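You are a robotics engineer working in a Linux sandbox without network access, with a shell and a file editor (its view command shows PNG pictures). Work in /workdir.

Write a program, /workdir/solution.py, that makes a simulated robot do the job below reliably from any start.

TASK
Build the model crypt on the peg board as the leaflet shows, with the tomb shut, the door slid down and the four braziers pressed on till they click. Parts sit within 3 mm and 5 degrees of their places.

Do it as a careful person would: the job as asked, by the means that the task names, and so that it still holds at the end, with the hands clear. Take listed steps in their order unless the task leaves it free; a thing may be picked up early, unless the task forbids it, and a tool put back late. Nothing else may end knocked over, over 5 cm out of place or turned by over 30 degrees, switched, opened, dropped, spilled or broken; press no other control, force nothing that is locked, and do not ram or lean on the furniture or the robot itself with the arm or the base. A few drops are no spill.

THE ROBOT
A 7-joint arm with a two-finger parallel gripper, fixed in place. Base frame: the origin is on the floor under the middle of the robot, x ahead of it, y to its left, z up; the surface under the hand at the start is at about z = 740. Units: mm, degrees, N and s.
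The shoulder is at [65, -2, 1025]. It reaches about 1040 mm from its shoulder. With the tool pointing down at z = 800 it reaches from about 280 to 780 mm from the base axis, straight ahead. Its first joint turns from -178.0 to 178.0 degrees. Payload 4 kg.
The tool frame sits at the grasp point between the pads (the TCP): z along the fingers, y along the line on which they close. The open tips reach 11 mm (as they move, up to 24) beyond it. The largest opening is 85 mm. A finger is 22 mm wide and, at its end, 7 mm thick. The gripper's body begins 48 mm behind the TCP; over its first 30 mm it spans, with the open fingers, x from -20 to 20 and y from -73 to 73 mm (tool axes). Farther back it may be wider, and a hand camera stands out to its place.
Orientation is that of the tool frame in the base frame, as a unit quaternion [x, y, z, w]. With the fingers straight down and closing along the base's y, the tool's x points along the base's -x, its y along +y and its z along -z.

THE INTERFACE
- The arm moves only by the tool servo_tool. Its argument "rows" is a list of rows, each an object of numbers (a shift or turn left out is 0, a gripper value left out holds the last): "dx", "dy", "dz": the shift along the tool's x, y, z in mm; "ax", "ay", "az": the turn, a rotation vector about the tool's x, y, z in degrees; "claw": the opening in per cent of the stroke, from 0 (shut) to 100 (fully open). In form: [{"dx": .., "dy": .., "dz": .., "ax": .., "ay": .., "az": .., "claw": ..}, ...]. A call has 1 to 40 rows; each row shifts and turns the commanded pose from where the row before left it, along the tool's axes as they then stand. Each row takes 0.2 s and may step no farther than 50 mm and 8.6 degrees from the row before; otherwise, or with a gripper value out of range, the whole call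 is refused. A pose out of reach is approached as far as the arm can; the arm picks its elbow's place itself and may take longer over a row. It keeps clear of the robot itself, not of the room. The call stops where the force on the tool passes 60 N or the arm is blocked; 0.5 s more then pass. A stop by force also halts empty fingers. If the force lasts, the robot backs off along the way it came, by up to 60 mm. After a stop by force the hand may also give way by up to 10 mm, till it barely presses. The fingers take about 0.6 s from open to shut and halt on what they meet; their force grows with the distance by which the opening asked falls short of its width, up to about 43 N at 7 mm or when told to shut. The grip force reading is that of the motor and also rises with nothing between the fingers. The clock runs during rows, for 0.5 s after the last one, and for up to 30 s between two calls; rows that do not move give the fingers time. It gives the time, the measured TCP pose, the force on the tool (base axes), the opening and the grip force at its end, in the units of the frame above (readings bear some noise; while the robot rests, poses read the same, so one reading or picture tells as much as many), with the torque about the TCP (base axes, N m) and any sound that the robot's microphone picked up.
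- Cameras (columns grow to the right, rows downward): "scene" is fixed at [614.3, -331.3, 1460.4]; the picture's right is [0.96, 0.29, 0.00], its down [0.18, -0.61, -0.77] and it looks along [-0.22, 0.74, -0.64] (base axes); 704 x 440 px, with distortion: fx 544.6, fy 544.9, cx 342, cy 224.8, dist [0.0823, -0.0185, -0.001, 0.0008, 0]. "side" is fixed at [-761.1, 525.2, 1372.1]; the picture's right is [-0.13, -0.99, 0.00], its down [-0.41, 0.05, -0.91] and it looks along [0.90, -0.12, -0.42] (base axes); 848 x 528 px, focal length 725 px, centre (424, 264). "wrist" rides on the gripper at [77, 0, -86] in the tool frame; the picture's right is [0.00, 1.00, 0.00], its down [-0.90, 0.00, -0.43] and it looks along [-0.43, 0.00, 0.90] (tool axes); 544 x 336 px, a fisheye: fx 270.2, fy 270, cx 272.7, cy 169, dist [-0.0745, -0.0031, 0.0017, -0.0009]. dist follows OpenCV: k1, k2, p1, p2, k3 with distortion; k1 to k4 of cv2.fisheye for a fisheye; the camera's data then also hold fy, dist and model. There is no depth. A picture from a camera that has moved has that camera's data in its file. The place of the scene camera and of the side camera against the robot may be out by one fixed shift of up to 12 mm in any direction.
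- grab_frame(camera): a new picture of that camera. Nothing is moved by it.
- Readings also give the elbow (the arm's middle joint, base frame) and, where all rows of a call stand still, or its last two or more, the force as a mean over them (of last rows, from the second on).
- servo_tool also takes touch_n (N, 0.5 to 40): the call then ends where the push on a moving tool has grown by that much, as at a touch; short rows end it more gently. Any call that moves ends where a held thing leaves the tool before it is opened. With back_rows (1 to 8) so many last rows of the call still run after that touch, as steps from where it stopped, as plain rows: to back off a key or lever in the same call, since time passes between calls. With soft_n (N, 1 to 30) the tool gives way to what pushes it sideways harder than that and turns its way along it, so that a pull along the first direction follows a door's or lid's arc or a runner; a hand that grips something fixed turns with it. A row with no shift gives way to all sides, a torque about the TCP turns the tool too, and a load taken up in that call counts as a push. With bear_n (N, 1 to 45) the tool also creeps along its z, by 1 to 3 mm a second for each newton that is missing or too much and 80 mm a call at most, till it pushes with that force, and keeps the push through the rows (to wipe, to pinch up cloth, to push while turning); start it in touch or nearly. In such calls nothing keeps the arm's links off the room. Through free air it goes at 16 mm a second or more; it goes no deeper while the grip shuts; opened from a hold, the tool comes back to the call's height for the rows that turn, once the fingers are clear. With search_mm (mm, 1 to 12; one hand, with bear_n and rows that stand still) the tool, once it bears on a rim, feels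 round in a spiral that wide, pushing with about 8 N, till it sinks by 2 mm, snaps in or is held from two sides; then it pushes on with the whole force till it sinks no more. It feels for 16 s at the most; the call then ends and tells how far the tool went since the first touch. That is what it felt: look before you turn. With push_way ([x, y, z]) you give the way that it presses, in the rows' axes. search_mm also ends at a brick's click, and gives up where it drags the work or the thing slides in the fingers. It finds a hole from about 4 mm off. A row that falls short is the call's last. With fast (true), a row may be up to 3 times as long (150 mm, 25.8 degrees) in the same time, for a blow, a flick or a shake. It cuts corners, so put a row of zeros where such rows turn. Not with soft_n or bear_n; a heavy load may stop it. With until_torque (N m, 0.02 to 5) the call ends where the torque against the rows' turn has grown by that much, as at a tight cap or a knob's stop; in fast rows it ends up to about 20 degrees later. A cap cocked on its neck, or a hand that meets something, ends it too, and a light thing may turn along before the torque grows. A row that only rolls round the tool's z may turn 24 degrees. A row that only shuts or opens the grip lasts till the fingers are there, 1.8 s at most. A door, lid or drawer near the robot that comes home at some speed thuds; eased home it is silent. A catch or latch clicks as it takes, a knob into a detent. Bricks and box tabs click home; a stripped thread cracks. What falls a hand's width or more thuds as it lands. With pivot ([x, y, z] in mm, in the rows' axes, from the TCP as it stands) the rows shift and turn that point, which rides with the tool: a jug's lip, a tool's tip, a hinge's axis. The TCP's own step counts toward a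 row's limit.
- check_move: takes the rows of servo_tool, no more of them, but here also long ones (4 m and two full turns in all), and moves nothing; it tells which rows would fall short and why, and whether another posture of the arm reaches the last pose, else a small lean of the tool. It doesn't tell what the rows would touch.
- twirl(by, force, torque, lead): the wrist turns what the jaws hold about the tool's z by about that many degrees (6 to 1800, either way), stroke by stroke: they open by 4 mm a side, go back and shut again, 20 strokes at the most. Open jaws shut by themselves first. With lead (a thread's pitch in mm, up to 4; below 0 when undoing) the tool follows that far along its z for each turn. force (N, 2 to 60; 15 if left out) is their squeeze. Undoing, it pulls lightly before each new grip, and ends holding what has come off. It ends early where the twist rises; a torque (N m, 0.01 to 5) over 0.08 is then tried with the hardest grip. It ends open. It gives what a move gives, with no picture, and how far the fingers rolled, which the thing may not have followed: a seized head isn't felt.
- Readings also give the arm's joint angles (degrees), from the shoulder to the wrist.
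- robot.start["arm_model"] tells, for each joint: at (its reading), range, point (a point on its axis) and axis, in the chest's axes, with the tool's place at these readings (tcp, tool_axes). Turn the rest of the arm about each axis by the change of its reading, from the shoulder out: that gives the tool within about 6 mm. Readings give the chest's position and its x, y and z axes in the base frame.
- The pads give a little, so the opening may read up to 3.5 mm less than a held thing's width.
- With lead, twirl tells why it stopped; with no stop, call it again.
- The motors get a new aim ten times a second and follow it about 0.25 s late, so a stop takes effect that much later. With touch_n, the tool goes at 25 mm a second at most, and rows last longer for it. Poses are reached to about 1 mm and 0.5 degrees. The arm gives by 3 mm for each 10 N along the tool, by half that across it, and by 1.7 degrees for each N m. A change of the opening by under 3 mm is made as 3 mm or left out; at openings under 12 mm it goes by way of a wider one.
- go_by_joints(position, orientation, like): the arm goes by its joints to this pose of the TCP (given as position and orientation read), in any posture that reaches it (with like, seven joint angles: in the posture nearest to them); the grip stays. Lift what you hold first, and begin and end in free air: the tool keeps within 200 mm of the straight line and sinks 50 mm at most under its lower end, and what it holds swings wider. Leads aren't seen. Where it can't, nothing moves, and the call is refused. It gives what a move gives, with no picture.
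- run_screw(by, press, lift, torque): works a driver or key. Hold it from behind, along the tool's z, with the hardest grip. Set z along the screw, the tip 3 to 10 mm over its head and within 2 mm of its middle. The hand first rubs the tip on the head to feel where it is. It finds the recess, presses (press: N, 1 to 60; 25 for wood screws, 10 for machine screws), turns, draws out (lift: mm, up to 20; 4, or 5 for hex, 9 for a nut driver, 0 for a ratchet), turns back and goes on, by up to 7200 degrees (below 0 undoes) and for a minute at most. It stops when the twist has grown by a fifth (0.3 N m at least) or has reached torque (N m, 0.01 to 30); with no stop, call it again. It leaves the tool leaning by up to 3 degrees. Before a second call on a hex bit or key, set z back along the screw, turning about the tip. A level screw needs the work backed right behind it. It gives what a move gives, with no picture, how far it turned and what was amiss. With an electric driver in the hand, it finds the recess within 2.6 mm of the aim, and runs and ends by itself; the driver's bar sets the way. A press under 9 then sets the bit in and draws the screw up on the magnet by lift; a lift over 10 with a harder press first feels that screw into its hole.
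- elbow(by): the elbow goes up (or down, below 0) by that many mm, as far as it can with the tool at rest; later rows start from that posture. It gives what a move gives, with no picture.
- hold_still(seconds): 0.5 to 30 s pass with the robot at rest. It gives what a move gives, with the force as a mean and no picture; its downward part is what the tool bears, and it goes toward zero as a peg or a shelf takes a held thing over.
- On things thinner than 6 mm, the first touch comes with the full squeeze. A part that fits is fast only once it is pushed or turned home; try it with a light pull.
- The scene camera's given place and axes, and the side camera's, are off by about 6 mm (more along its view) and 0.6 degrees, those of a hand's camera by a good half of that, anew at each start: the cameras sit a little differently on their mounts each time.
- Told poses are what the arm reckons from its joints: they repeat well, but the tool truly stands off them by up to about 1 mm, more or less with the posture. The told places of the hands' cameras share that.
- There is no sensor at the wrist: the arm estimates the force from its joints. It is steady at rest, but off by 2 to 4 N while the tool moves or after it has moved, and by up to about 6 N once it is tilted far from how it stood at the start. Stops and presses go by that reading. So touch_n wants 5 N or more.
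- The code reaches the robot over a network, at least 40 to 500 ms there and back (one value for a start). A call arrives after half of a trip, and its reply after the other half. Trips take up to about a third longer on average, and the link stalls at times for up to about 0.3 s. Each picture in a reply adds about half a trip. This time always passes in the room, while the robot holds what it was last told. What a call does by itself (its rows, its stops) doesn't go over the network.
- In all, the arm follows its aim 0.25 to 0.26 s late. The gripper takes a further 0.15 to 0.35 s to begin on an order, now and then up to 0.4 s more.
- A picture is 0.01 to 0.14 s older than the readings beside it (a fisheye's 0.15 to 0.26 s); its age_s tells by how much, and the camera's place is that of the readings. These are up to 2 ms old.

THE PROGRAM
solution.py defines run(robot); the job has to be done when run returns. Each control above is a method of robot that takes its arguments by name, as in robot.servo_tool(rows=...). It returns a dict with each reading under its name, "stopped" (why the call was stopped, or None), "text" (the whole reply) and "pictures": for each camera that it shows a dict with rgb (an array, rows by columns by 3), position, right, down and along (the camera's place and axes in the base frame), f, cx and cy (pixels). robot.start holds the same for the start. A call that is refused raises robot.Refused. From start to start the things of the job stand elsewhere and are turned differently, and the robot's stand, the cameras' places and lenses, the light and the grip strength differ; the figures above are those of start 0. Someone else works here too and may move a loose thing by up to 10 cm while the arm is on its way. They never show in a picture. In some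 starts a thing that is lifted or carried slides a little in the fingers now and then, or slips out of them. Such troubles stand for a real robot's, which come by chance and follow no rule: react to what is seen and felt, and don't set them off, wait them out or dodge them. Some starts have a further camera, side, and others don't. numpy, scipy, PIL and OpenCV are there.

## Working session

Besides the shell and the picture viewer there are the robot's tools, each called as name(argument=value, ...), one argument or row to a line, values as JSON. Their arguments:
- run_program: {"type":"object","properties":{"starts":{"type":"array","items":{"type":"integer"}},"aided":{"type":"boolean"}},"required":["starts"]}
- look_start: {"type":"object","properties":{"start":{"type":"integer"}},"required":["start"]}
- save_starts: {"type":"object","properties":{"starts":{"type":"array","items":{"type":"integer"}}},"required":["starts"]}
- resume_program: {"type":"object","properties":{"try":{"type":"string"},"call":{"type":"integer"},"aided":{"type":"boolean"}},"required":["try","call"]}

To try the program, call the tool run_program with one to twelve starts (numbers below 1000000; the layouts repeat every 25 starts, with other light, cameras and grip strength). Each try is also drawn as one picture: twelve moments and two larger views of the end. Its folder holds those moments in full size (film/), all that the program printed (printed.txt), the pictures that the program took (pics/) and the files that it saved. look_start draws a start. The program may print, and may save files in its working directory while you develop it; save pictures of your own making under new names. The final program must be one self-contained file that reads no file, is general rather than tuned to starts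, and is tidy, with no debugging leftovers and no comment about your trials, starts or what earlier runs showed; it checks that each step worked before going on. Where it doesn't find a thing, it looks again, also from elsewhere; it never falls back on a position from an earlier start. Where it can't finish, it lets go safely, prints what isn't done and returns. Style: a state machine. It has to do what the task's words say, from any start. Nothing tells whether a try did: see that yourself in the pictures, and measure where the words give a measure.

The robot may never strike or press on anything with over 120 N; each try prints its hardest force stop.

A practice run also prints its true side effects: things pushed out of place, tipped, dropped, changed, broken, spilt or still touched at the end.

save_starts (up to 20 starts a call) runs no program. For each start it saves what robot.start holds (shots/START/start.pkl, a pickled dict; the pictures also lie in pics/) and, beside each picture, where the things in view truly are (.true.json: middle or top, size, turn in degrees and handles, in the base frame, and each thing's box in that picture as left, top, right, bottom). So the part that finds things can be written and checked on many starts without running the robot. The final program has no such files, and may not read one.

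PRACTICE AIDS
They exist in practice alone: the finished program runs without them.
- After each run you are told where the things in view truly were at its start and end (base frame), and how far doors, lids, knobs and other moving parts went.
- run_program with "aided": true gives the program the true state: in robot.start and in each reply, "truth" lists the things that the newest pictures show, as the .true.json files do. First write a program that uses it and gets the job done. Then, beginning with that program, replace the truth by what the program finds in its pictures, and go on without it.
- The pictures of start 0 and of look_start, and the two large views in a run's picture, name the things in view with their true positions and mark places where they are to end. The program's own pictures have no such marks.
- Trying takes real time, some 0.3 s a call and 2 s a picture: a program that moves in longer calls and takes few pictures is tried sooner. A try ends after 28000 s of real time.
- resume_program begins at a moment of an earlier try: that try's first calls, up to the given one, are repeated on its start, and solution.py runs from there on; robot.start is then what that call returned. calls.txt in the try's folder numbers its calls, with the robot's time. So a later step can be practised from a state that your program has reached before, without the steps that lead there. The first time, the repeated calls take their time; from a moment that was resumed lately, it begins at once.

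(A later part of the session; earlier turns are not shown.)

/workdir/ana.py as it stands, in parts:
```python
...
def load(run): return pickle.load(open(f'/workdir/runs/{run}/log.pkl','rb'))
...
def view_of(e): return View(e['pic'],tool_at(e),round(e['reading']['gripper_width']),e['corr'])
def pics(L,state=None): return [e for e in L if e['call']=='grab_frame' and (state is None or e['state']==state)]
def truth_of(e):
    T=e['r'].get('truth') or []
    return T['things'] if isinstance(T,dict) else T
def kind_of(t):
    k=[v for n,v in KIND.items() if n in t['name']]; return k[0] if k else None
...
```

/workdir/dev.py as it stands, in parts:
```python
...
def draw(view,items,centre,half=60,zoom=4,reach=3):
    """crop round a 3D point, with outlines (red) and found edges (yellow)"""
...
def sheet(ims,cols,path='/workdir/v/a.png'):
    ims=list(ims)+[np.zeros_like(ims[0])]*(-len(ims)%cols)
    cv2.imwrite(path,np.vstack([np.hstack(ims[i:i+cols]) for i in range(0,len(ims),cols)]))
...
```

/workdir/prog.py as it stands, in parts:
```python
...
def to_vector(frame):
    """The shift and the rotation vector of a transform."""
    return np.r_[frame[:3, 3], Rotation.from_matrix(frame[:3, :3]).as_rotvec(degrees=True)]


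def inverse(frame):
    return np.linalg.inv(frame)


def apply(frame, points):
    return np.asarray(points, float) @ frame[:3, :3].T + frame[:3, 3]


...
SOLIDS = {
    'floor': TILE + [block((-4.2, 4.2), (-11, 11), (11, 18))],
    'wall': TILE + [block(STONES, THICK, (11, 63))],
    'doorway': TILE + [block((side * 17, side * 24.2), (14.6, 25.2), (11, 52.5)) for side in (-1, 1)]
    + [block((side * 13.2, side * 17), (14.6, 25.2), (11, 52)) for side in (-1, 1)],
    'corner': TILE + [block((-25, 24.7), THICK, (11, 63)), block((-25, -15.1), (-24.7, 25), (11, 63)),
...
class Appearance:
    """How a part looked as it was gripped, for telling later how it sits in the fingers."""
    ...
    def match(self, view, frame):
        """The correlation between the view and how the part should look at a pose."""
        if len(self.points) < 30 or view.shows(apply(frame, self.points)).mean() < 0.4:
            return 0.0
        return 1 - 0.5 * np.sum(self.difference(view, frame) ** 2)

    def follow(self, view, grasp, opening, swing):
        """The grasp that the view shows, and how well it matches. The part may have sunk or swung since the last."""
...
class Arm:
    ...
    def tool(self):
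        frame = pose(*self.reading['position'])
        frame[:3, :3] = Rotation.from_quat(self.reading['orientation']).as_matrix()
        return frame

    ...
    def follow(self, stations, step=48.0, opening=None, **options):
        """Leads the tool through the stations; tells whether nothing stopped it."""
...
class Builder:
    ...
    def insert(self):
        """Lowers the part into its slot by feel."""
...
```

```bash
cd /workdir; ls runs | tail -30 | tr '\n' ' '; echo; grep -n -A14 "11 door direct" runs/023*63*/log.txt | cut -c1-220 | head -90; echo; for r in runs/017* runs/022* runs/023*; do awk -v r=$r '/ door direct/{f=1} /brazier (direct|STAGE)/{f=0} f&&/search_mm/{print r, $0}' $r/log.txt | cut -c1-200; done
```

```text
018_start11 018_start2 018_start20 018_start21 018_start22 018_start23 018_start24 018_start5 019_start22 020_start22 021_start1 021_start10 021_start21 021_start3 021_start8 021_start9 022_start26 022_start27 022_start30 022_start36 022_start45 022_start47 022_start48 022_start49 023_start50 023_start52 023_start53 023_start54 023_start59 023_start63 
140:394 t854 choose -> APPROACH (0.6s) j3 28 11 door direct cost 1.8 w 11 tilt 0 at [385. 383. 768.]
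141-396 t860 approach -> GRIP (0.3s) j3 -12 
142-400 t870 grip -> CARRY (0.1s) j3 -12 
143-!!! FALL door [  26. -188.   90.]
144-404 t876 recover -> SURVEY (0.0s) j3 -14 
145-      ~ take_in brazier:0.53:0.10 brazier:0.52:0.10 brazier:0.52:0.10 brazier:0.34:0.10
146-431 t911 survey -> SEARCH (10.1s) j3 24 board [532.45 261.82 754.01] -138.11 loose 4 missing {'door': 1}
147-      ~ find door q 0.79 at [387. 285. 754.] board [  92. -114.   -0.] up [-0.11 -0.92 -0.36]
148-      ~ find door q 1.98 at [389. 286. 754.] board [  90. -114.   -0.] up [ 0.07  0.89 -0.45]
149-      ~ find door q 0.00 at [512. 365. 781.] board [-54. -91.  27.] up [-0.75  0.22  0.63]
150-      ~ find door q 2.03 at [389. 285. 753.] board [  90. -113.   -1.] up [ 0.01  0.93 -0.37]
151-503 t1065 search -> CHOOSE (114.4s) j3 26 
152-503 t1065 choose -> APPROACH (1.4s) j3 26 11 door STAGE cost 9.1 w 30 tilt 8 at [389. 285. 753.]
153-504 t1098 approach -> GRIP (0.1s) j3 45 
154-508 t1107 grip -> CARRY (0.1s) j3 45 
--
163:553 t1191 choose -> APPROACH (0.4s) j3 48 11 door direct cost 26.9 w 49 tilt 52 at [606.   6. 744.]
164-555 t1200 approach -> GRIP (0.3s) j3 -13 
165-559 t1210 grip -> CARRY (0.1s) j3 -13 
166-      ~ follow 0.22 -> 0.51 [-5.2  0.2  1.8 -0.   2.8 -0. ]
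167-561 t1216 carry -> INSERT (2.0s) j3 21 
168-      563 {'touch_n'} [ 0.4  0.1 27.1 -0.1  0.   0.2] F [ 2. -1. -0.] w 49.9 r 18: touch 
169-      564 {'search_mm', 'bear_n'} [ -0.3  37.5 -35.9   7.5   1.8  -0. ] F [1. 0. 6.] w 49.9  
170-564 t1241 insert -> PRESS (0.0s) j3 14 
171-      565 {'touch_n'} [ -0.3  37.4 -35.9   7.6   1.7  -0.1] F [ 1. -1.  0.] w 49.9 r 6: touch 
172-565 t1243 press -> RELEASE (0.0s) j3 14 
173-567 t1246 release -> RETAKE (0.0s) j3 14 
174-571 retake RAISED Dropped ['retake:1985', 'take_hold_again:1737'] 
175-573 t1263 recover -> SURVEY (0.0s) j3 10 
176-      ~ take_in brazier:0.54:0.10 brazier:0.54:0.10 brazier:0.52:0.10 brazier:0.45:0.10 door:0.25:0.07
177-600 t1297 survey -> CHOOSE (11.8s) j3 26 board [532.08 262.   754.01] -137.98 loose 5 missing {}
--
269:1041 t2209 choose -> APPROACH (0.4s) j3 18 11 door direct cost 27.1 w 49 tilt 52 at [553.  57. 744.]
270-1043 t2220 approach -> GRIP (0.2s) j3 -28 
271-1049 t2233 grip -> CARRY (0.1s) j3 -27 
272-1051 t2239 carry -> INSERT (1.6s) j3 11 
273-      1053 {'touch_n'} [ 1.2  1.8 28.7  0.1 -0.  -0.1] F [2. 0. 0.] w 49.9 r 18: touch 
274-      1054 {'search_mm', 'bear_n'} [ 1.4 -2.8 -6.   0.7 -0.5  0.2] F [ 2. -1.  3.] w 49.9 r 2: sank 
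275-1054 t2252 insert -> PRESS (0.0s) j3 10 
276-      1055 {'touch_n'} [ 1.6 -3.7 -6.4  0.6 -0.5  0.3] F [ 2. -1. -0.] w 49.9 r 7: touch 
277-1055 t2254 press -> RELEASE (0.0s) j3 10 
278-1057 t2257 release -> RETAKE (0.0s) j3 10 
279-      1059 {'touch_n'}  F [ 0. -1.  1.] w 23.6 r 24: touch 
280-1059 retake RAISED Blocked ['retake:1984'] 
281-1061 t2270 recover -> SURVEY (0.0s) j3 2 
282-      ~ take_in brazier:0.47:0.10 brazier:0.54:0.10 brazier:0.53:0.10 brazier:0.44:0.10
283-1088 t2305 survey -> SEARCH (9.9s) j3 22 board [531.98 261.61 754.01] -138.07 loose 4 missing {'door': 1}

runs/022_start47       347 {'bear_n', 'search_mm'} [ 0.6 -0.3  0.1  0.5  0.1 -0.2] F [-0.  1.  9.] w 10.9 r 2: sank 
runs/023_start50       1029 {'bear_n', 'search_mm'} [ 0.8  0.7 -3.9  0.1  0.3  0.7] F [ 0. -2.  7.] w 50.0 r 2: sank 
runs/023_start63       564 {'search_mm', 'bear_n'} [ -0.3  37.5 -35.9   7.5   1.8  -0. ] F [1. 0. 6.] w 49.9  
runs/023_start63       1054 {'search_mm', 'bear_n'} [ 1.4 -2.8 -6.   0.7 -0.5  0.2] F [ 2. -1.  3.] w 49.9 r 2: sank 
```

```bash
cd /workdir; cat /tmp/h1.py /tmp/v1.py /tmp/m1.py; grep -h search_mm runs/017*/log.txt runs/022*/log.txt runs/023*/log.txt | cut -c1-170 | head -60
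```

```text
import sys; sys.path.insert(0,'/workdir')
from ana import *
L=load(sys.argv[1]); a,b=int(sys.argv[2]),int(sys.argv[3]); kind=sys.argv[4]
for e in L:
    if 'n' in e and a<=e['n']<=b:
        r=e['r']; t=[(x['centre'],x['yaw'],x['tilt']) for x in truth_of(e) if kind_of(x)==kind]
        print(e['n'],e['state'],e['call'][:5],e['kw'],e['nrows'],'t',r.get('t'),r.get('position'),'w',r.get('gripper_width'),'F',r.get('contact_force'),r.get('stopped') or '',r.get('heard',''),t if len(t)<2 else '')
import sys; sys.path.insert(0,'/workdir')
from ana import *
L=load(sys.argv[1]); a,b=int(sys.argv[2]),int(sys.argv[3]); ims=[]
for e in pics(L):
    if a<=e['n']<=b and e['state'] in sys.argv[4].split(','):
        v=view_of(e); F=held(e) if e['load'] else e['part']; k=e['kind']; c=apply(F,[0,0,MID[k]])
        T=[x for x in truth_of(e) if kind_of(x)==k]; x=T and min(T,key=lambda t:np.linalg.norm(t['centre']-c))
        print(e['n'],e['state'],k,c.round(),'up',F[:3,2].round(2),'x',F[:3,0].round(2),x and (x['centre'],x['yaw'],x['tilt']))
        im=draw(v,[(SOLIDS[k],F)],c,50,3); cv2.putText(im,str(e['n']),(3,15),0,0.5,(255,255,255)); ims.append(im)
sheet(ims[:16],4)
# the part that is being fetched gets moved by up to 100 mm; can the planner still finish the slot?
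import sys; sys.path.insert(0,'/workdir')
from ana import *
D=pickle.load(open('/workdir/worlds25.pkl','rb')); half=int(sys.argv[1]); N=int(sys.argv[2])
def finish(W,P,slot):
    out=[]
    for n in range(8):
        m,direct=P.next_move(slot)
        if m is None: return out+['NONE'],None
        W.loose.remove(m.part)
        if m.part.in_stand: W.clutter=W.clutter+[Thing(STAND,m.part.pose,2.5)]
        out.append(m)
        if direct: return out,inverse(W.board)@m.target
        W.loose.append(Part(m.part.kind,m.target))
    return out+['LOOP'],None
for k in sorted(D)[half::2]:
    W=world_of(D[k]); P=Planner(W); rng=np.random.default_rng(k+1000*N); bad=[]; n=0; t=time.time(); most=0
    for slot in SLOTS:
        loose,clutter=list(W.loose),list(W.clutter); moves,seat=finish(W,P,slot); after=(W.loose,W.clutter)
        if seat is None: bad.append(f'BASE {slot.kind}'); break
        part=[m.part for m in moves if m.part in loose][-1]
        for _ in range(N if remoteness(part.place)<760 and remoteness(part.place)>360 else 3*N):
            for _ in range(50):
                c=part.place; a=rng.uniform(0,360); F=pose(*(rng.uniform(50,100)*pose(yaw=a)[:2,0]))@pose(*c[:2],0,rng.uniform(-25,25))@pose(*-c[:2])@part.pose
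                q=Part(part.kind,F); W.loose,W.clutter=[p for p in loose if p is not part],list(clutter)
                fp=footprint(q.solids,q.pose,W.bare.shape)>0
                if W.bare[fp].all() and q.boxes(0).gap(Boxes.join([t.boxes(0) for t in W.things()]))>4: break
            else: continue
            W.loose.append(q); mv,s=finish(W,P,slot); n+=1; most=max(most,len(mv))
            if s is None:
                near=min(W.things([q]),key=lambda t:q.boxes(0).gap(t.boxes(0),50))
                bad.append(f'{part.kind} r{remoteness(q.place):.0f} gap{q.boxes(0).gap(near.boxes(0),50):.0f}:{getattr(near,"kind","leaf" if near in W.leaflets else "clut" if near in W.clutter else "crypt")} {len(mv)}{mv[-1]}')
                pickle.dump((k,slot,[(p.kind,p.pose) for p in loose if p is not part]+[(q.kind,q.pose)],dict(W.built),clutter),open(f'/tmp/bad_{k}_{len(bad)}.pkl','wb'))
        W.loose,W.clutter=after; W.built[slot]=seat
    print(k,n,'most',most,'%.0fs'%(time.time()-t),*bad,sep=' | ',flush=True)
      98 {'bear_n', 'search_mm'} [ 1.7 -3.4 -0.2 -0.1  0.1  0.1] F [ 1. -1.  9.] w 50.8 r 2: sank 
      381 {'bear_n', 'search_mm'} [-2.2  0.7  0.5 -0.5 -1.3 -0.2] F [-1. -0. 10.] w 18.1 r 2: sank 
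      98 {'search_mm', 'bear_n'} [ 1.1 -0.2  0.6 -0.   2.1  0.2] F [0. 0. 8.] w 10.8 r 2: sank 
      132 {'search_mm', 'bear_n'} [ 0.6 -0.   1.6 -3.1  1.2  0.5] F [-0.  1.  7.] w 10.8 r 2: sank 
      284 {'search_mm', 'bear_n'} [ 0.8  0.5  9.   0.6 -0.2  0.9] F [1. 1. 7.] w 18.0  
      181 {'bear_n', 'search_mm'} [0.9 0.9 0.2 0.4 0.7 0.1] F [-0. -0.  6.] w 50.9 r 2: sank 
      217 {'bear_n', 'search_mm'} [-0.3  0.6  0.3  0.1  1.  -1.1] F [-0.  1.  6.] w 10.9  
      356 {'bear_n', 'search_mm'} [ 3.4 -1.1  0.3 -0.3 -1.  -0.1] F [ 1. -2.  6.] w 17.9 r 2: sank 
      51 {'search_mm', 'bear_n'} [-0.8 -0.9 -0.1  0.1  0.1 -0.5] F [-3.  1.  6.] w 50.8 r 2: sank 
      197 {'search_mm', 'bear_n'} [ 0.8 -0.5  0.6 -2.1  0.3 -1.3] F [-1.  0.  7.] w 10.8  
      152 {'bear_n', 'search_mm'} [ 3.9  2.8  4.8 -0.9  0.4  3. ] F [-2. -1.  8.] w 50.8 r 2: sank 
      159 {'bear_n', 'search_mm'} [ 0.2  3.4  0.5 -0.5  0.1  2.7] F [-3. -2.  8.] w 50.8 r 2: sank 
      287 {'bear_n', 'search_mm'} [-1.4  0.2  2.7  0.2 -1.5  0.3] F [ 1. -2.  6.] w 18.3 r 2: sank 
      306 {'bear_n', 'search_mm'} [ 2.2  0.2  2.3 -0.4 -0.8  0.2] F [ 1. -5.  8.] w 18.0 r 2: sank 
      127 {'bear_n', 'search_mm'} [-1.6  0.3  0.5 -0.6 -0.9  2. ] F [ 0. -0.  8.] w 10.8  
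      220 {'bear_n', 'search_mm'} [-0.1  0.   1.1  3.1 -0.  -0.1] F [-1. -1.  7.] w 10.8 r 2: sank 
      255 {'bear_n', 'search_mm'} [ 0.7  0.2 -1.4 -0.3 -3.4 -0.3] F [-0. -2.  7.] w 10.8 r 2: sank 
      335 {'bear_n', 'search_mm'} [-2.6 -1.4  1.8  0.1 -1.   0.3] F [-1. -1.  8.] w 18.0 r 2: sank 
      392 {'bear_n', 'search_mm'} [-1.3  1.5  3.3 -0.4 -0.9  0.4] F [-0. -2.  7.] w 18.0 r 2: sank 
      113 {'search_mm', 'bear_n'} [-1.9  0.9  0.1 -0.1  0.6 -0.2] F [-0. -1.  7.] w 10.9  
      132 {'search_mm', 'bear_n'} [ 0.2 -0.7  0.1  0.4 -0.1  0.2] F [-0. -2.  6.] w 50.8 r 2: sank 
      149 {'search_mm', 'bear_n'} [ 0.5  1.  -0.1 -0.2  0.1  0.4] F [-2. -2.  7.] w 50.8  
      334 {'search_mm', 'bear_n'} [-0.8  1.5 -0.1 -0.3 -1.3 -0. ] F [-3.  1.  9.] w 18.2 r 2: sank 
      159 {'bear_n', 'search_mm'} [ 0.1  0.3  0.9 -1.2  0.1  0.1] F [-2. -3.  6.] w 50.7 r 2: sank 
      352 {'bear_n', 'search_mm'} [ 0.8  0.9 -0.4 -0.7 -1.2 -0.4] F [-4. -2.  8.] w 17.9 r 2: sank 
      391 {'bear_n', 'search_mm'} [ 2.2 -1.   0.9 -0.3 -0.8  0.1] F [-2. -3.  8.] w 17.9 r 2: sank snap
      52 {'bear_n', 'search_mm'} [ 0.8 -0.1  0.9  0.6  0.4 -0.7] F [-1.  1.  7.] w 50.7 r 2: sank 
      85 {'bear_n', 'search_mm'} [-2.2  1.   1.  -0.1 -0.6  0.7] F [0. 0. 7.] w 26.0  
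      106 {'bear_n', 'search_mm'} [ 1.4  1.8  1.5 -2.9 -0.1  0.6] F [ 1. -0.  7.] w 10.9 r 2: sank 
      159 {'bear_n', 'search_mm'} [-0.2  3.5  2.9 -2.2 -0.2  0. ] F [3. 2. 7.] w 50.7 r 2: sank 
      230 {'bear_n', 'search_mm'} [-0.5  0.8  0.2 -0.4  0.6  1.5] F [2. 0. 6.] w 10.9  
      268 {'bear_n', 'search_mm'} [ 1.9  1.7 -0.9 -0.1 -1.4 -0.3] F [ 2. -0.  8.] w 17.9 r 2: sank 
      303 {'bear_n', 'search_mm'} [-0.   0.4  5.8 -0.2 -0.1  1.9] F [ 1. -0.  8.] w 18.5  
      313 {'bear_n', 'search_mm'} [-1.1  1.8 -1.5 -0.2 -1.1 -0. ] F [ 1. -1.  8.] w 18.5 r 2: sank snap
      77 {'search_mm', 'bear_n'} [-4.   0.4 -0.2  0.1 -0.4  0. ] F [-1. -2.  6.] w 50.8 r 2: sank 
      95 {'search_mm', 'bear_n'} [ 2.3 -0.1 -0.3 -0.1  1.3  0.3] F [ 0. -2.  7.] w 41.9 r 2: sank 
      130 {'search_mm', 'bear_n'} [-2.7  0.4  0.8 -1.6  0.2  2.1] F [-0. -1.  6.] w 10.9  
      150 {'search_mm', 'bear_n'} [ 0.5  0.9  0.2 -2.3  0.4  0.1] F [-0. -1.  6.] w 10.9 r 2: sank 
      386 {'search_mm', 'bear_n'} [-0.3 -1.   6.8 -0.1 -0.5  1.3] F [ 0. -2.  8.] w 18.5  
      395 {'search_mm', 'bear_n'} [ 3.1  0.6  1.2  0.1 -1.6  0.2] F [ 0. -4.  8.] w 18.5 r 2: sank 
      420 {'search_mm', 'bear_n'} [-1.7 -8.3  4.9  0.3 -1.8  1.1] F [-0. -3.  8.] w 18.2  
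      469 {'search_mm', 'bear_n'} [ 5.3  0.3  2.6 -0.7 -0.9 -0.5] F [ 1. -3.  8.] w 18.5 r 2: sank 
      159 {'bear_n', 'search_mm'} [-0.8  0.6  2.6 -3.8 -0.2  0.1] F [-2. -3.  9.] w 50.9 r 2: sank 
      278 {'bear_n', 'search_mm'} [-0.9  0.3 -0.2 -0.1 -1.3  0.4] F [-1. -0.  9.] w 17.9 r 2: sank 
      313 {'bear_n', 'search_mm'} [ 0.7 -1.8  3.   0.1 -1.1  0.5] F [-1. -2.  8.] w 17.9 r 2: sank 
      345 {'bear_n', 'search_mm'} [ 1.9 -1.   2.4 -0.5 -0.9 -1.9] F [2. 0. 9.] w 17.9  
      148 {'bear_n', 'search_mm'} [ 2.9  1.6  2.7  0.8  0.5 -0.4] F [0. 1. 7.] w 10.9 r 2: sank 
      157 {'bear_n', 'search_mm'} [ 3.1  1.2  2.9  0.7  0.7 -0. ] F [1. 1. 8.] w 10.9 r 2: sank 
      263 {'bear_n', 'search_mm'} [-0.   0.2 -0.2 -0.3 -0.3  0.8] F [ 0. -0.  7.] w 50.7  
      315 {'bear_n', 'search_mm'} [-0.8 -0.2  1.3 -1.1  1.3 -0.1] F [1. 0. 7.] w 10.9  
      347 {'bear_n', 'search_mm'} [ 0.6 -0.3  0.1  0.5  0.1 -0.2] F [-0.  1.  9.] w 10.9 r 2: sank 
      366 {'bear_n', 'search_mm'} [ 1.5 -0.4  2.5  0.9 -1.2  0.3] F [-1.  2.  8.] w 17.9 r 2: sank 
      268 {'search_mm', 'bear_n'} [ 0.1 -2.   2.   0.4 -0.8  0.1] F [-1.  1.  6.] w 18.1 r 2: sank 
      301 {'search_mm', 'bear_n'} [-1.6  1.   0.4 -0.8 -1.6  0.1] F [2. 2. 6.] w 18.1 r 2: sank 
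      131 {'search_mm', 'bear_n'} [-1.3 -0.1  0.2 -1.2  1.2  0.8] F [-0. -1.  8.] w 25.9 r 2: sank 
      195 {'search_mm', 'bear_n'} [-0.3 -0.9 -0.3 -0.1 -0.1 -0.1] F [-0. -1.  8.] w 50.8 r 2: sank 
      289 {'search_mm', 'bear_n'} [ 1.2 -0.9 -0.1  0.2 -1.4  0.2] F [-1. -2.  8.] w 18.5 r 2: sank snap
      308 {'search_mm', 'bear_n'} [-1.  -1.9  1.2  0.1 -1.3 -1. ] F [1. 2. 6.] w 18.5  
      402 {'bear_n', 'search_mm'} [-0.4 -1.4 -1.  -1.6  0.3 -0.9] F [-1. -2.  7.] w 10.8  
      739 {'bear_n', 'search_mm'} [ 0.8  0.3 -1.9 -0.1 -0.5 -0. ] F [-0. -3.  6.] w 10.8 r 2: sank 
```

```bash
cd /workdir; for r in runs/01[78]* runs/02*; do awk -v r=$r '/choose -> APPROACH/{k=$10" "$11} /~ follow [-0-9]/{ if ($5<0.66) print r, k, $0}' $r/log.txt 2>/dev/null; done | sed -E 's/ +/ /g'; echo; python /tmp/h1.py 023_start63 555 566 door | cut -c1-260;  python /tmp/h1.py 023_start63 1043 1060 door | cut -c1-260
```

```text
runs/021_start1 corner direct ~ follow 0.08 -> 0.42 [-3.2 0.3 -0.4 0. 15. 0. ]
runs/021_start1 corner direct ~ follow 0.09 -> 0.46 [-3.2 -0. -0.4 0. 15. 0. ]
runs/021_start21 tomb STAGE ~ follow -0.24 -> 0.41 [-4.9 0.2 12.2 0. -2.7 0. ]
runs/022_start48 tomb direct ~ follow 0.25 -> 0.47 [-1. 0. 8. 0. 0. 0.]
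runs/023_start50 corner STAGE ~ follow 0.36 -> 0.58 [ 0.9 0.1 1.3 0. -5.1 0. ]
runs/023_start50 door direct ~ follow -0.01 -> 0.44 [-5.4 0.4 2. 0. 2.9 0. ]
runs/023_start52 tomb STAGE ~ follow -0.04 -> 0.27 [ 7.7 0.1 13. -0. -2.4 -0. ]
runs/023_start63 door direct ~ follow 0.22 -> 0.51 [-5.2 0.2 1.8 -0. 2.8 -0. ]

555 approach grab_ {'camera': 'wrist'} 0 t None None w None F None   [([605.0, 14.0, 744.0], 179.0, 84)]
556 grip servo {'touch_n': 10.0} 26 t 1206.0 [604.3, -17.5, 762.8] w 61.1 F [2.2, -0.6, -4.4]   [([605.0, 14.0, 744.0], 179.0, 84)]
557 grip servo {} 2 t 1208.0 [604.1, -17.8, 762.9] w 49.9 F [2.3, -1.0, -5.2]   [([604.0, 14.0, 744.0], 179.0, 84)]
558 grip grab_ {'camera': 'wrist'} 0 t None None w None F None   [([604.0, 14.0, 744.0], 179.0, 84)]
559 grip servo {} 8 t 1210.4 [604.1, -17.4, 862.5] w 49.9 F [1.1, 0.2, -4.1]   [([604.0, 15.0, 844.0], 180.0, 85)]
560 carry servo {} 24 t 1216.0 [496.0, 302.2, 937.9] w 49.9 F [2.1, -1.1, -1.7]   [([483.0, 317.0, 904.0], 42.0, 6)]
561 carry grab_ {'camera': 'wrist'} 0 t None None w None F None   [([483.0, 317.0, 904.0], 42.0, 6)]
562 insert servo {'touch_n': 10.0} 13 t 1221.2 [495.6, 302.7, 886.3] w 49.9 F [1.0, -0.8, -1.7]   [([482.0, 317.0, 852.0], 42.0, 6)]
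563 insert servo {'touch_n': 7} 40 t 1225.5 [495.7, 302.8, 865.8] w 49.9 F [2.5, -0.7, -0.2] stopped in row 18: the force on the tool changed by as much as was asked; the commanded pose now lies on the row's line, as far along as the tool got  [([482.0, 318.0,
564 insert servo {'bear_n': 12, 'search_mm': 4, 'push_way': [0.5504919818698809, -0.0008555337341148717, 0.8348400121933547]} 2 t 1241.0 [476.4, 325.6, 800.0] w 49.9 F [2.4, -0.4, 2.9]   [([454.0, 349.0, 774.0], 42.0, 37)]
565 press servo {'touch_n': 12} 19 t 1242.8 [476.4, 325.4, 800.0] w 49.9 F [0.6, -0.6, 0.1] stopped in row 6: the force on the tool changed by as much as was asked; the commanded pose now lies on the row's line, as far along as the tool got  [([454.0, 349.0, 7
566 release servo {} 2 t 1244.2 [475.9, 325.4, 799.7] w 62.0 F [0.5, 0.4, -1.0]   [([458.0, 345.0, 766.0], 42.0, 8)]
1043 approach grab_ {'camera': 'wrist'} 0 t None None w None F None   [([551.0, 65.0, 744.0], -180.0, 84)]
1044 grip servo {'touch_n': 10.0} 26 t 2226.5 [551.5, 33.0, 762.7] w 61.1 F [1.5, 0.5, -3.7]   [([551.0, 65.0, 744.0], -180.0, 84)]
1045 grip servo {'touch_n': 10.0} 3 t 2227.7 [551.6, 32.9, 762.9] w 61.1 F [1.5, 0.3, -3.7]   [([551.0, 65.0, 744.0], -180.0, 84)]
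1046 grip servo {'touch_n': 10.0} 3 t 2228.9 [551.5, 34.0, 763.4] w 61.1 F [2.1, 1.2, -3.5]   [([551.0, 65.0, 744.0], -180.0, 84)]
1047 grip servo {} 2 t 2230.9 [551.4, 33.9, 763.3] w 49.9 F [1.5, 0.5, -4.1]   [([551.0, 65.0, 744.0], -180.0, 84)]
1048 grip grab_ {'camera': 'wrist'} 0 t None None w None F None   [([551.0, 65.0, 744.0], -180.0, 84)]
1049 grip servo {} 8 t 2233.4 [551.0, 33.3, 863.5] w 49.9 F [1.8, 0.2, -4.6]   [([551.0, 64.0, 844.0], 180.0, 85)]
1050 carry servo {} 23 t 2238.8 [496.0, 302.6, 937.0] w 49.9 F [1.1, -0.7, -2.0]   [([484.0, 315.0, 905.0], 42.0, 1)]
1051 carry grab_ {'camera': 'wrist'} 0 t None None w None F None   [([484.0, 316.0, 906.0], 42.0, 1)]
1052 insert servo {'touch_n': 10.0} 13 t 2243.7 [495.8, 302.9, 886.1] w 49.9 F [1.4, -0.4, -1.7]   [([484.0, 316.0, 854.0], 42.0, 1)]
1053 insert servo {'touch_n': 7} 40 t 2247.9 [495.6, 304.3, 866.4] w 49.9 F [2.1, 0.1, 0.0] stopped in row 18: the force on the tool changed by as much as was asked; the commanded pose now lies on the row's line, as far along as the tool got  [([484.0, 317.0, 
1054 insert servo {'bear_n': 12, 'search_mm': 4, 'push_way': [0.5537357092265275, 0.00034413903216895525, 0.832692407732724]} 2 t 2251.8 [498.9, 300.3, 831.6] w 49.9 F [2.4, -0.8, 0.6] stopped in row 2: it sank and bears again, or is held from two sides; the c
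1055 press servo {'touch_n': 12} 19 t 2253.7 [499.7, 299.9, 831.2] w 49.9 F [2.1, -1.2, -0.2] stopped in row 7: the force on the tool changed by as much as was asked; the commanded pose now lies on the row's line, as far along as the tool got  [([487.0, 314.0,
1056 release servo {} 2 t 2255.2 [498.5, 301.0, 830.2] w 62.0 F [1.8, 0.2, -1.4]   [([484.0, 316.0, 794.0], 42.0, 22)]
1057 release servo {} 8 t 2257.4 [498.6, 299.8, 930.9] w 62.0 F [1.7, -1.0, -1.5]   [([484.0, 316.0, 794.0], 42.0, 22)]
1058 retake servo {} 15 t 2261.6 [483.6, 315.7, 932.2] w 85.2 F [1.0, -0.5, 0.1]   [([484.0, 316.0, 794.0], 42.0, 22)]
1059 retake servo {'touch_n': 10.0} 25 t 2266.9 [483.4, 316.6, 841.3] w 23.6 F [0.5, -1.2, 1.3] stopped in row 24: the force on the tool changed by as much as was asked; the commanded pose now lies on the row's line, as far along as the tool got  [([483.0, 318
1060 recover servo {} 2 t 2268.0 [483.5, 316.6, 841.3] w 23.6 F [0.5, -1.0, 1.0]   [([483.0, 318.0, 794.0], 42.0, 24)]
```

```bash
cd /workdir; cat > /tmp/t4.py <<'E'
import sys; sys.path.insert(0,'/workdir')
from ana import *
ims=[]
for run in ('023_start50','023_start63','023_start59','023_start54','023_start53'):
    L=load(run); P=pics(L); A=None
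    for e in P:
        if e['kind']!='door': continue
        if e['state']=='grip' and e['load']:
            g=e; A='new'
        elif e['state'] in('carry','insert') and A is not None and e['load']:
            if A=='new':
                v=view_of(g); hold=e['hold']; A=Appearance(v,SOLIDS['door'],v.tool@inverse(hold))
            v=view_of(e); w=e['grasp'][3]
            if e['part'][2,2]>0.99: continue
            T=[x for x in truth_of(e) if kind_of(x)=='door'][0]
            print(run,e['n'],'w',w,'truth',T['centre'],T['tilt'],'believed',apply(v.tool@inverse(hold),[0,0,25]).round(1),'match %.2f'%A.match(v,v.tool@inverse(hold)))
            for swing in (3,15):
                h,m=A.follow(v,hold,w,swing); F=v.tool@inverse(h)
                print('    swing',swing,'%.2f'%m,to_vector(inverse(h)@hold).round(1),apply(F,[0,0,25]).round(1),'tilt %.1f'%np.degrees(np.arccos(F[2,2])))
            ims+= [draw(view_of(g),[(SOLIDS['door'],view_of(g).tool@inverse(hold))],apply(view_of(g).tool@inverse(hold),[0,0,25]),50,3),draw(v,[(SOLIDS['door'],F)],apply(F,[0,0,25]),50,3)]
sheet(ims[:12],4)
E
python /tmp/t4.py
```

```text
023_start50 986 w 49 truth [496.0, 73.0, 861.0] 135 believed [494.7  73.2 861.8] match 0.50
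    swing 3 0.67 [-3.5  0.2  5.3 -0.   0.7 -0. ] [494.9  67.1 860.6] tilt 135.6
    swing 15 0.67 [-3.5  0.2  5.3  0.   0.7 -0. ] [494.9  67.  860.6] tilt 135.6
023_start50 1025 w 49 truth [336.0, 302.0, 907.0] 1 believed [333.5 301.4 907.1] match -0.01
    swing 3 0.44 [-5.4  0.4  2.   0.   2.9  0. ] [331.  298.2 907.5] tilt 3.1
    swing 15 0.56 [-10.5   0.4   4.2  -0.   12.    0. ] [331.  298.2 906.4] tilt 12.2
023_start63 510 w 30 truth [604.0, 14.0, 843.0] 88 believed [604.1  14.5 843.2] match 0.48
    swing 3 0.50 [ 0.1  0.   0.3 -0.  -1.   0. ] [604.1  14.1 843. ] tilt 84.7
    swing 15 0.50 [ 0.1  0.   0.5  0.  -1.2  0. ] [604.1  14.  842.9] tilt 84.6
023_start63 561 w 49 truth [483.0, 317.0, 904.0] 6 believed [484.7 315.7 905.2] match 0.22
    swing 3 0.51 [-5.2  0.2  1.8 -0.   2.8 -0. ] [482.1 318.4 905.7] tilt 3.0
    swing 15 0.53 [-6.5  0.2  2.4 -0.   4.5 -0. ] [481.8 318.7 905.5] tilt 4.6
023_start63 1010 w 49 truth [552.0, 64.0, 844.0] 85 believed [551.5  63.3 843.1] match 0.85
    swing 3 0.86 [-0.1  0.  -0.6  0.   1.3  0. ] [551.6  63.6 844.1] tilt 87.3
    swing 15 0.86 [-0.2  0.  -0.4 -0.   1.9  0. ] [551.6  63.7 844.1] tilt 87.9
023_start63 1051 w 49 truth [484.0, 316.0, 906.0] 1 believed [485.  316.2 905.6] match 0.49
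    swing 3 0.50 [-1.1 -0.   1.5  0.   0.4  0. ] [484.  317.3 904.9] tilt 0.6
    swing 15 0.50 [-1.2 -0.   1.6  0.   0.5 -0. ] [483.9 317.5 904.8] tilt 0.6
023_start63 1203 w 49 truth [378.0, -120.0, 4.0] 84 believed [610.6 100.4 863.1] match 0.87
    swing 3 0.89 [-0.1 -0.2  0.3 -0.  -0.7 -0. ] [610.8 101.  863.3] tilt 30.6
    swing 15 0.89 [-0.1 -0.2  0.3 -0.  -0.7  0. ] [610.8 101.  863.3] tilt 30.6
023_start63 1295 w 49 truth [378.0, -120.0, 4.0] 84 believed [387.9 504.2 844.7] match 0.48
    swing 3 0.54 [ 1.4  0.3 -0.5  0.  -1.  -0. ] [388.3 503.6 845.4] tilt 85.0
    swing 15 0.54 [ 2.   0.3 -0.4 -0.  -3.2  0. ] [388.2 503.7 844.7] tilt 82.8
023_start63 1387 w 49 truth [378.0, -120.0, 4.0] 84 believed [603.   98.6 842.6] match 0.84
    swing 3 0.85 [-0.1  0.1 -0.1  0.   0.7  0. ] [603.1  98.5 842.4] tilt 85.2
    swing 15 0.85 [-0.1  0.1 -0.1 -0.   0.6 -0. ] [603.   98.5 842.4] tilt 85.3
023_start63 1550 w 49 truth [378.0, -120.0, 4.0] 84 believed [612.5  -9.3 844.1] match 0.90
    swing 3 0.90 [ 0.2  0.  -0.1  0.  -0.1  0. ] [612.7  -9.4 844.2] tilt 85.8
    swing 15 0.90 [ 0.4  0.  -0.3  0.  -0.   0. ] [612.8  -9.4 844.4] tilt 85.7
023_start63 1660 w 49 truth [378.0, -120.0, 4.0] 84 believed [535.4  57.2 844.5] match 0.90
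    swing 3 0.90 [ 0.2  0.  -0.5 -0.   0.4 -0. ] [535.4  57.4 844.9] tilt 85.2
    swing 15 0.90 [ 0.2  0.  -0.7  0.   0.7 -0. ] [535.4  57.5 845. ] tilt 84.9
023_start63 2032 w 49 truth [378.0, -120.0, 4.0] 84 believed [444.9 430.3 843.3] match 0.90
    swing 3 0.91 [ 0.7 -0.  -1.   0.   0.2  0. ] [445.2 431.  844.2] tilt 85.5
    swing 15 0.91 [ 0.7 -0.  -1.   0.   0.3 -0. ] [445.2 431.  844.2] tilt 85.4
023_start59 509 w 11 truth [470.0, 345.0, 907.0] 1 believed [469.4 346.5 906.2] match 0.11
    swing 3 0.20 [-1.5  0.6  2.3  0.   0.3  0. ] [467.3 348.2 906. ] tilt 0.3
    swing 15 0.16 [-0.2  0.4  0.4  0.  -0.8  0. ] [468.6 346.9 906.4] tilt 0.9
```

View /workdir/v/a.png

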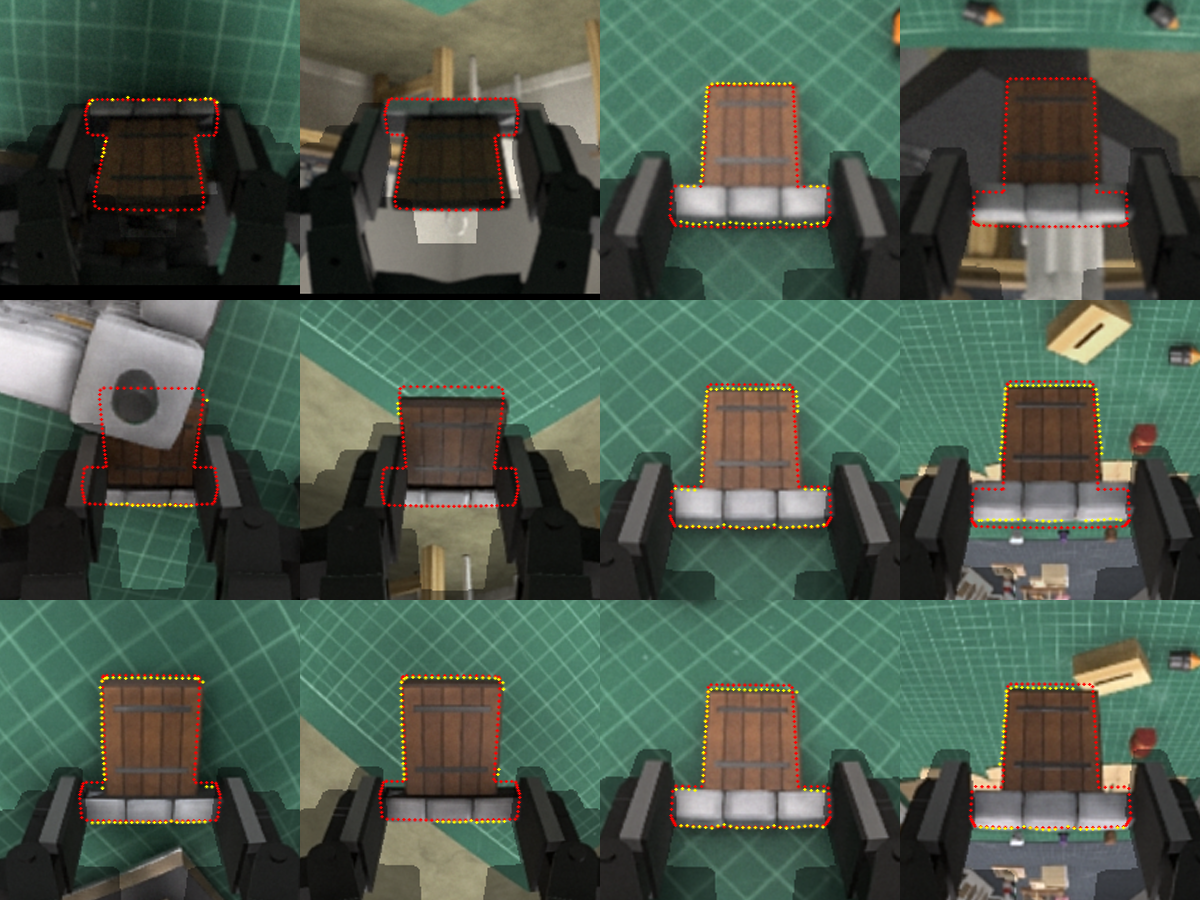

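```bash
cd /workdir; awk '$1>=1061 && $1<=1210' runs/023_start63/log.txt | cut -c1-170 | head -30; python /tmp/h1.py 023_start63 1150 1204 door | grep -v "survey\|search\|inspect" | cut -c1-230
```

```text
1061 t2270 recover -> SURVEY (0.0s) j3 2 
1088 t2305 survey -> SEARCH (9.9s) j3 22 board [531.98 261.61 754.01] -138.07 loose 4 missing {'door': 1}
1124 t2376 search -> CHOOSE (57.7s) j3 20 
1124 t2376 choose -> APPROACH (6.2s) j3 20 11 door STAGE cost 15.5 w 49 tilt 30 at [482. 320. 802.]
1125 t2409 approach -> GRIP (0.1s) j3 62 
1129 t2419 grip -> CARRY (0.1s) j3 62 
      1130   F [ 1. -0.  0.] w 38.8 r 10: the held thing left the tool 
1130 carry RAISED Dropped ['carry:1908', 'go_to:1718', 'travel:1593', 'follow:1586', 'take:1569'] 
      1131   F [2. 0. 0.] w 0.0  thud
1132 t2425 recover -> SURVEY (0.0s) j3 49 
1159 t2461 survey -> SEARCH (9.5s) j3 26 board [531.98 261.7  754.01] -137.99 loose 4 missing {'door': 1}
1195 t2528 search -> CHOOSE (57.5s) j3 28 
1195 t2528 choose -> APPROACH (4.4s) j3 28 11 door STAGE cost 17.3 w 49 tilt 15 at [500. 294. 766.]
1196 t2563 approach -> GRIP (0.1s) j3 -10 
1201 t2574 grip -> CARRY (0.1s) j3 -9 
1203 t2581 carry -> SET_DOWN (0.3s) j3 21 
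      1205 {'touch_n'}  F [ 1.  0. -4.] w 51.1 r 11: touch 
1207 t2593 set_down -> SURVEY (0.0s) j3 20 
1196 approach servo {} 19 t 2562.6 [510.2, 286.5, 892.1] w 85.2 F [1.6, -0.2, -0.1]   [([378.0, -120.0, 4.0], -102.0, 84)]
1197 grip servo {'touch_n': 10.0} 23 t 2567.8 [509.1, 285.0, 793.2] w 61.1 F [0.7, 0.4, 0.7]   [([378.0, -120.0, 4.0], -102.0, 84)]
1198 grip servo {'touch_n': 10.0} 3 t 2569.0 [509.1, 286.1, 792.5] w 61.1 F [1.9, -0.7, -0.5]   [([378.0, -120.0, 4.0], -102.0, 84)]
1199 grip servo {} 2 t 2571.1 [509.1, 285.7, 793.0] w 51.1 F [1.9, 0.7, -0.6]   [([378.0, -120.0, 4.0], -102.0, 84)]
1200 grip grab_ {'camera': 'wrist'} 0 t None None w None F None   [([378.0, -120.0, 4.0], -102.0, 84)]
1201 grip servo {} 8 t 2573.6 [510.0, 286.4, 892.5] w 51.1 F [1.7, -0.4, -1.7]   [([378.0, -120.0, 4.0], -102.0, 84)]
1202 carry servo {} 34 t 2581.2 [610.0, 75.1, 890.9] w 51.1 F [0.7, -0.2, -4.8]   [([378.0, -120.0, 4.0], -102.0, 84)]
1203 carry grab_ {'camera': 'wrist'} 0 t None None w None F None   [([378.0, -120.0, 4.0], -102.0, 84)]
1204 set_down servo {'touch_n': 10.0} 24 t 2586.8 [609.6, 74.7, 798.4] w 51.1 F [0.7, -0.5, -4.4]   [([378.0, -120.0, 4.0], -102.0, 84)]
```

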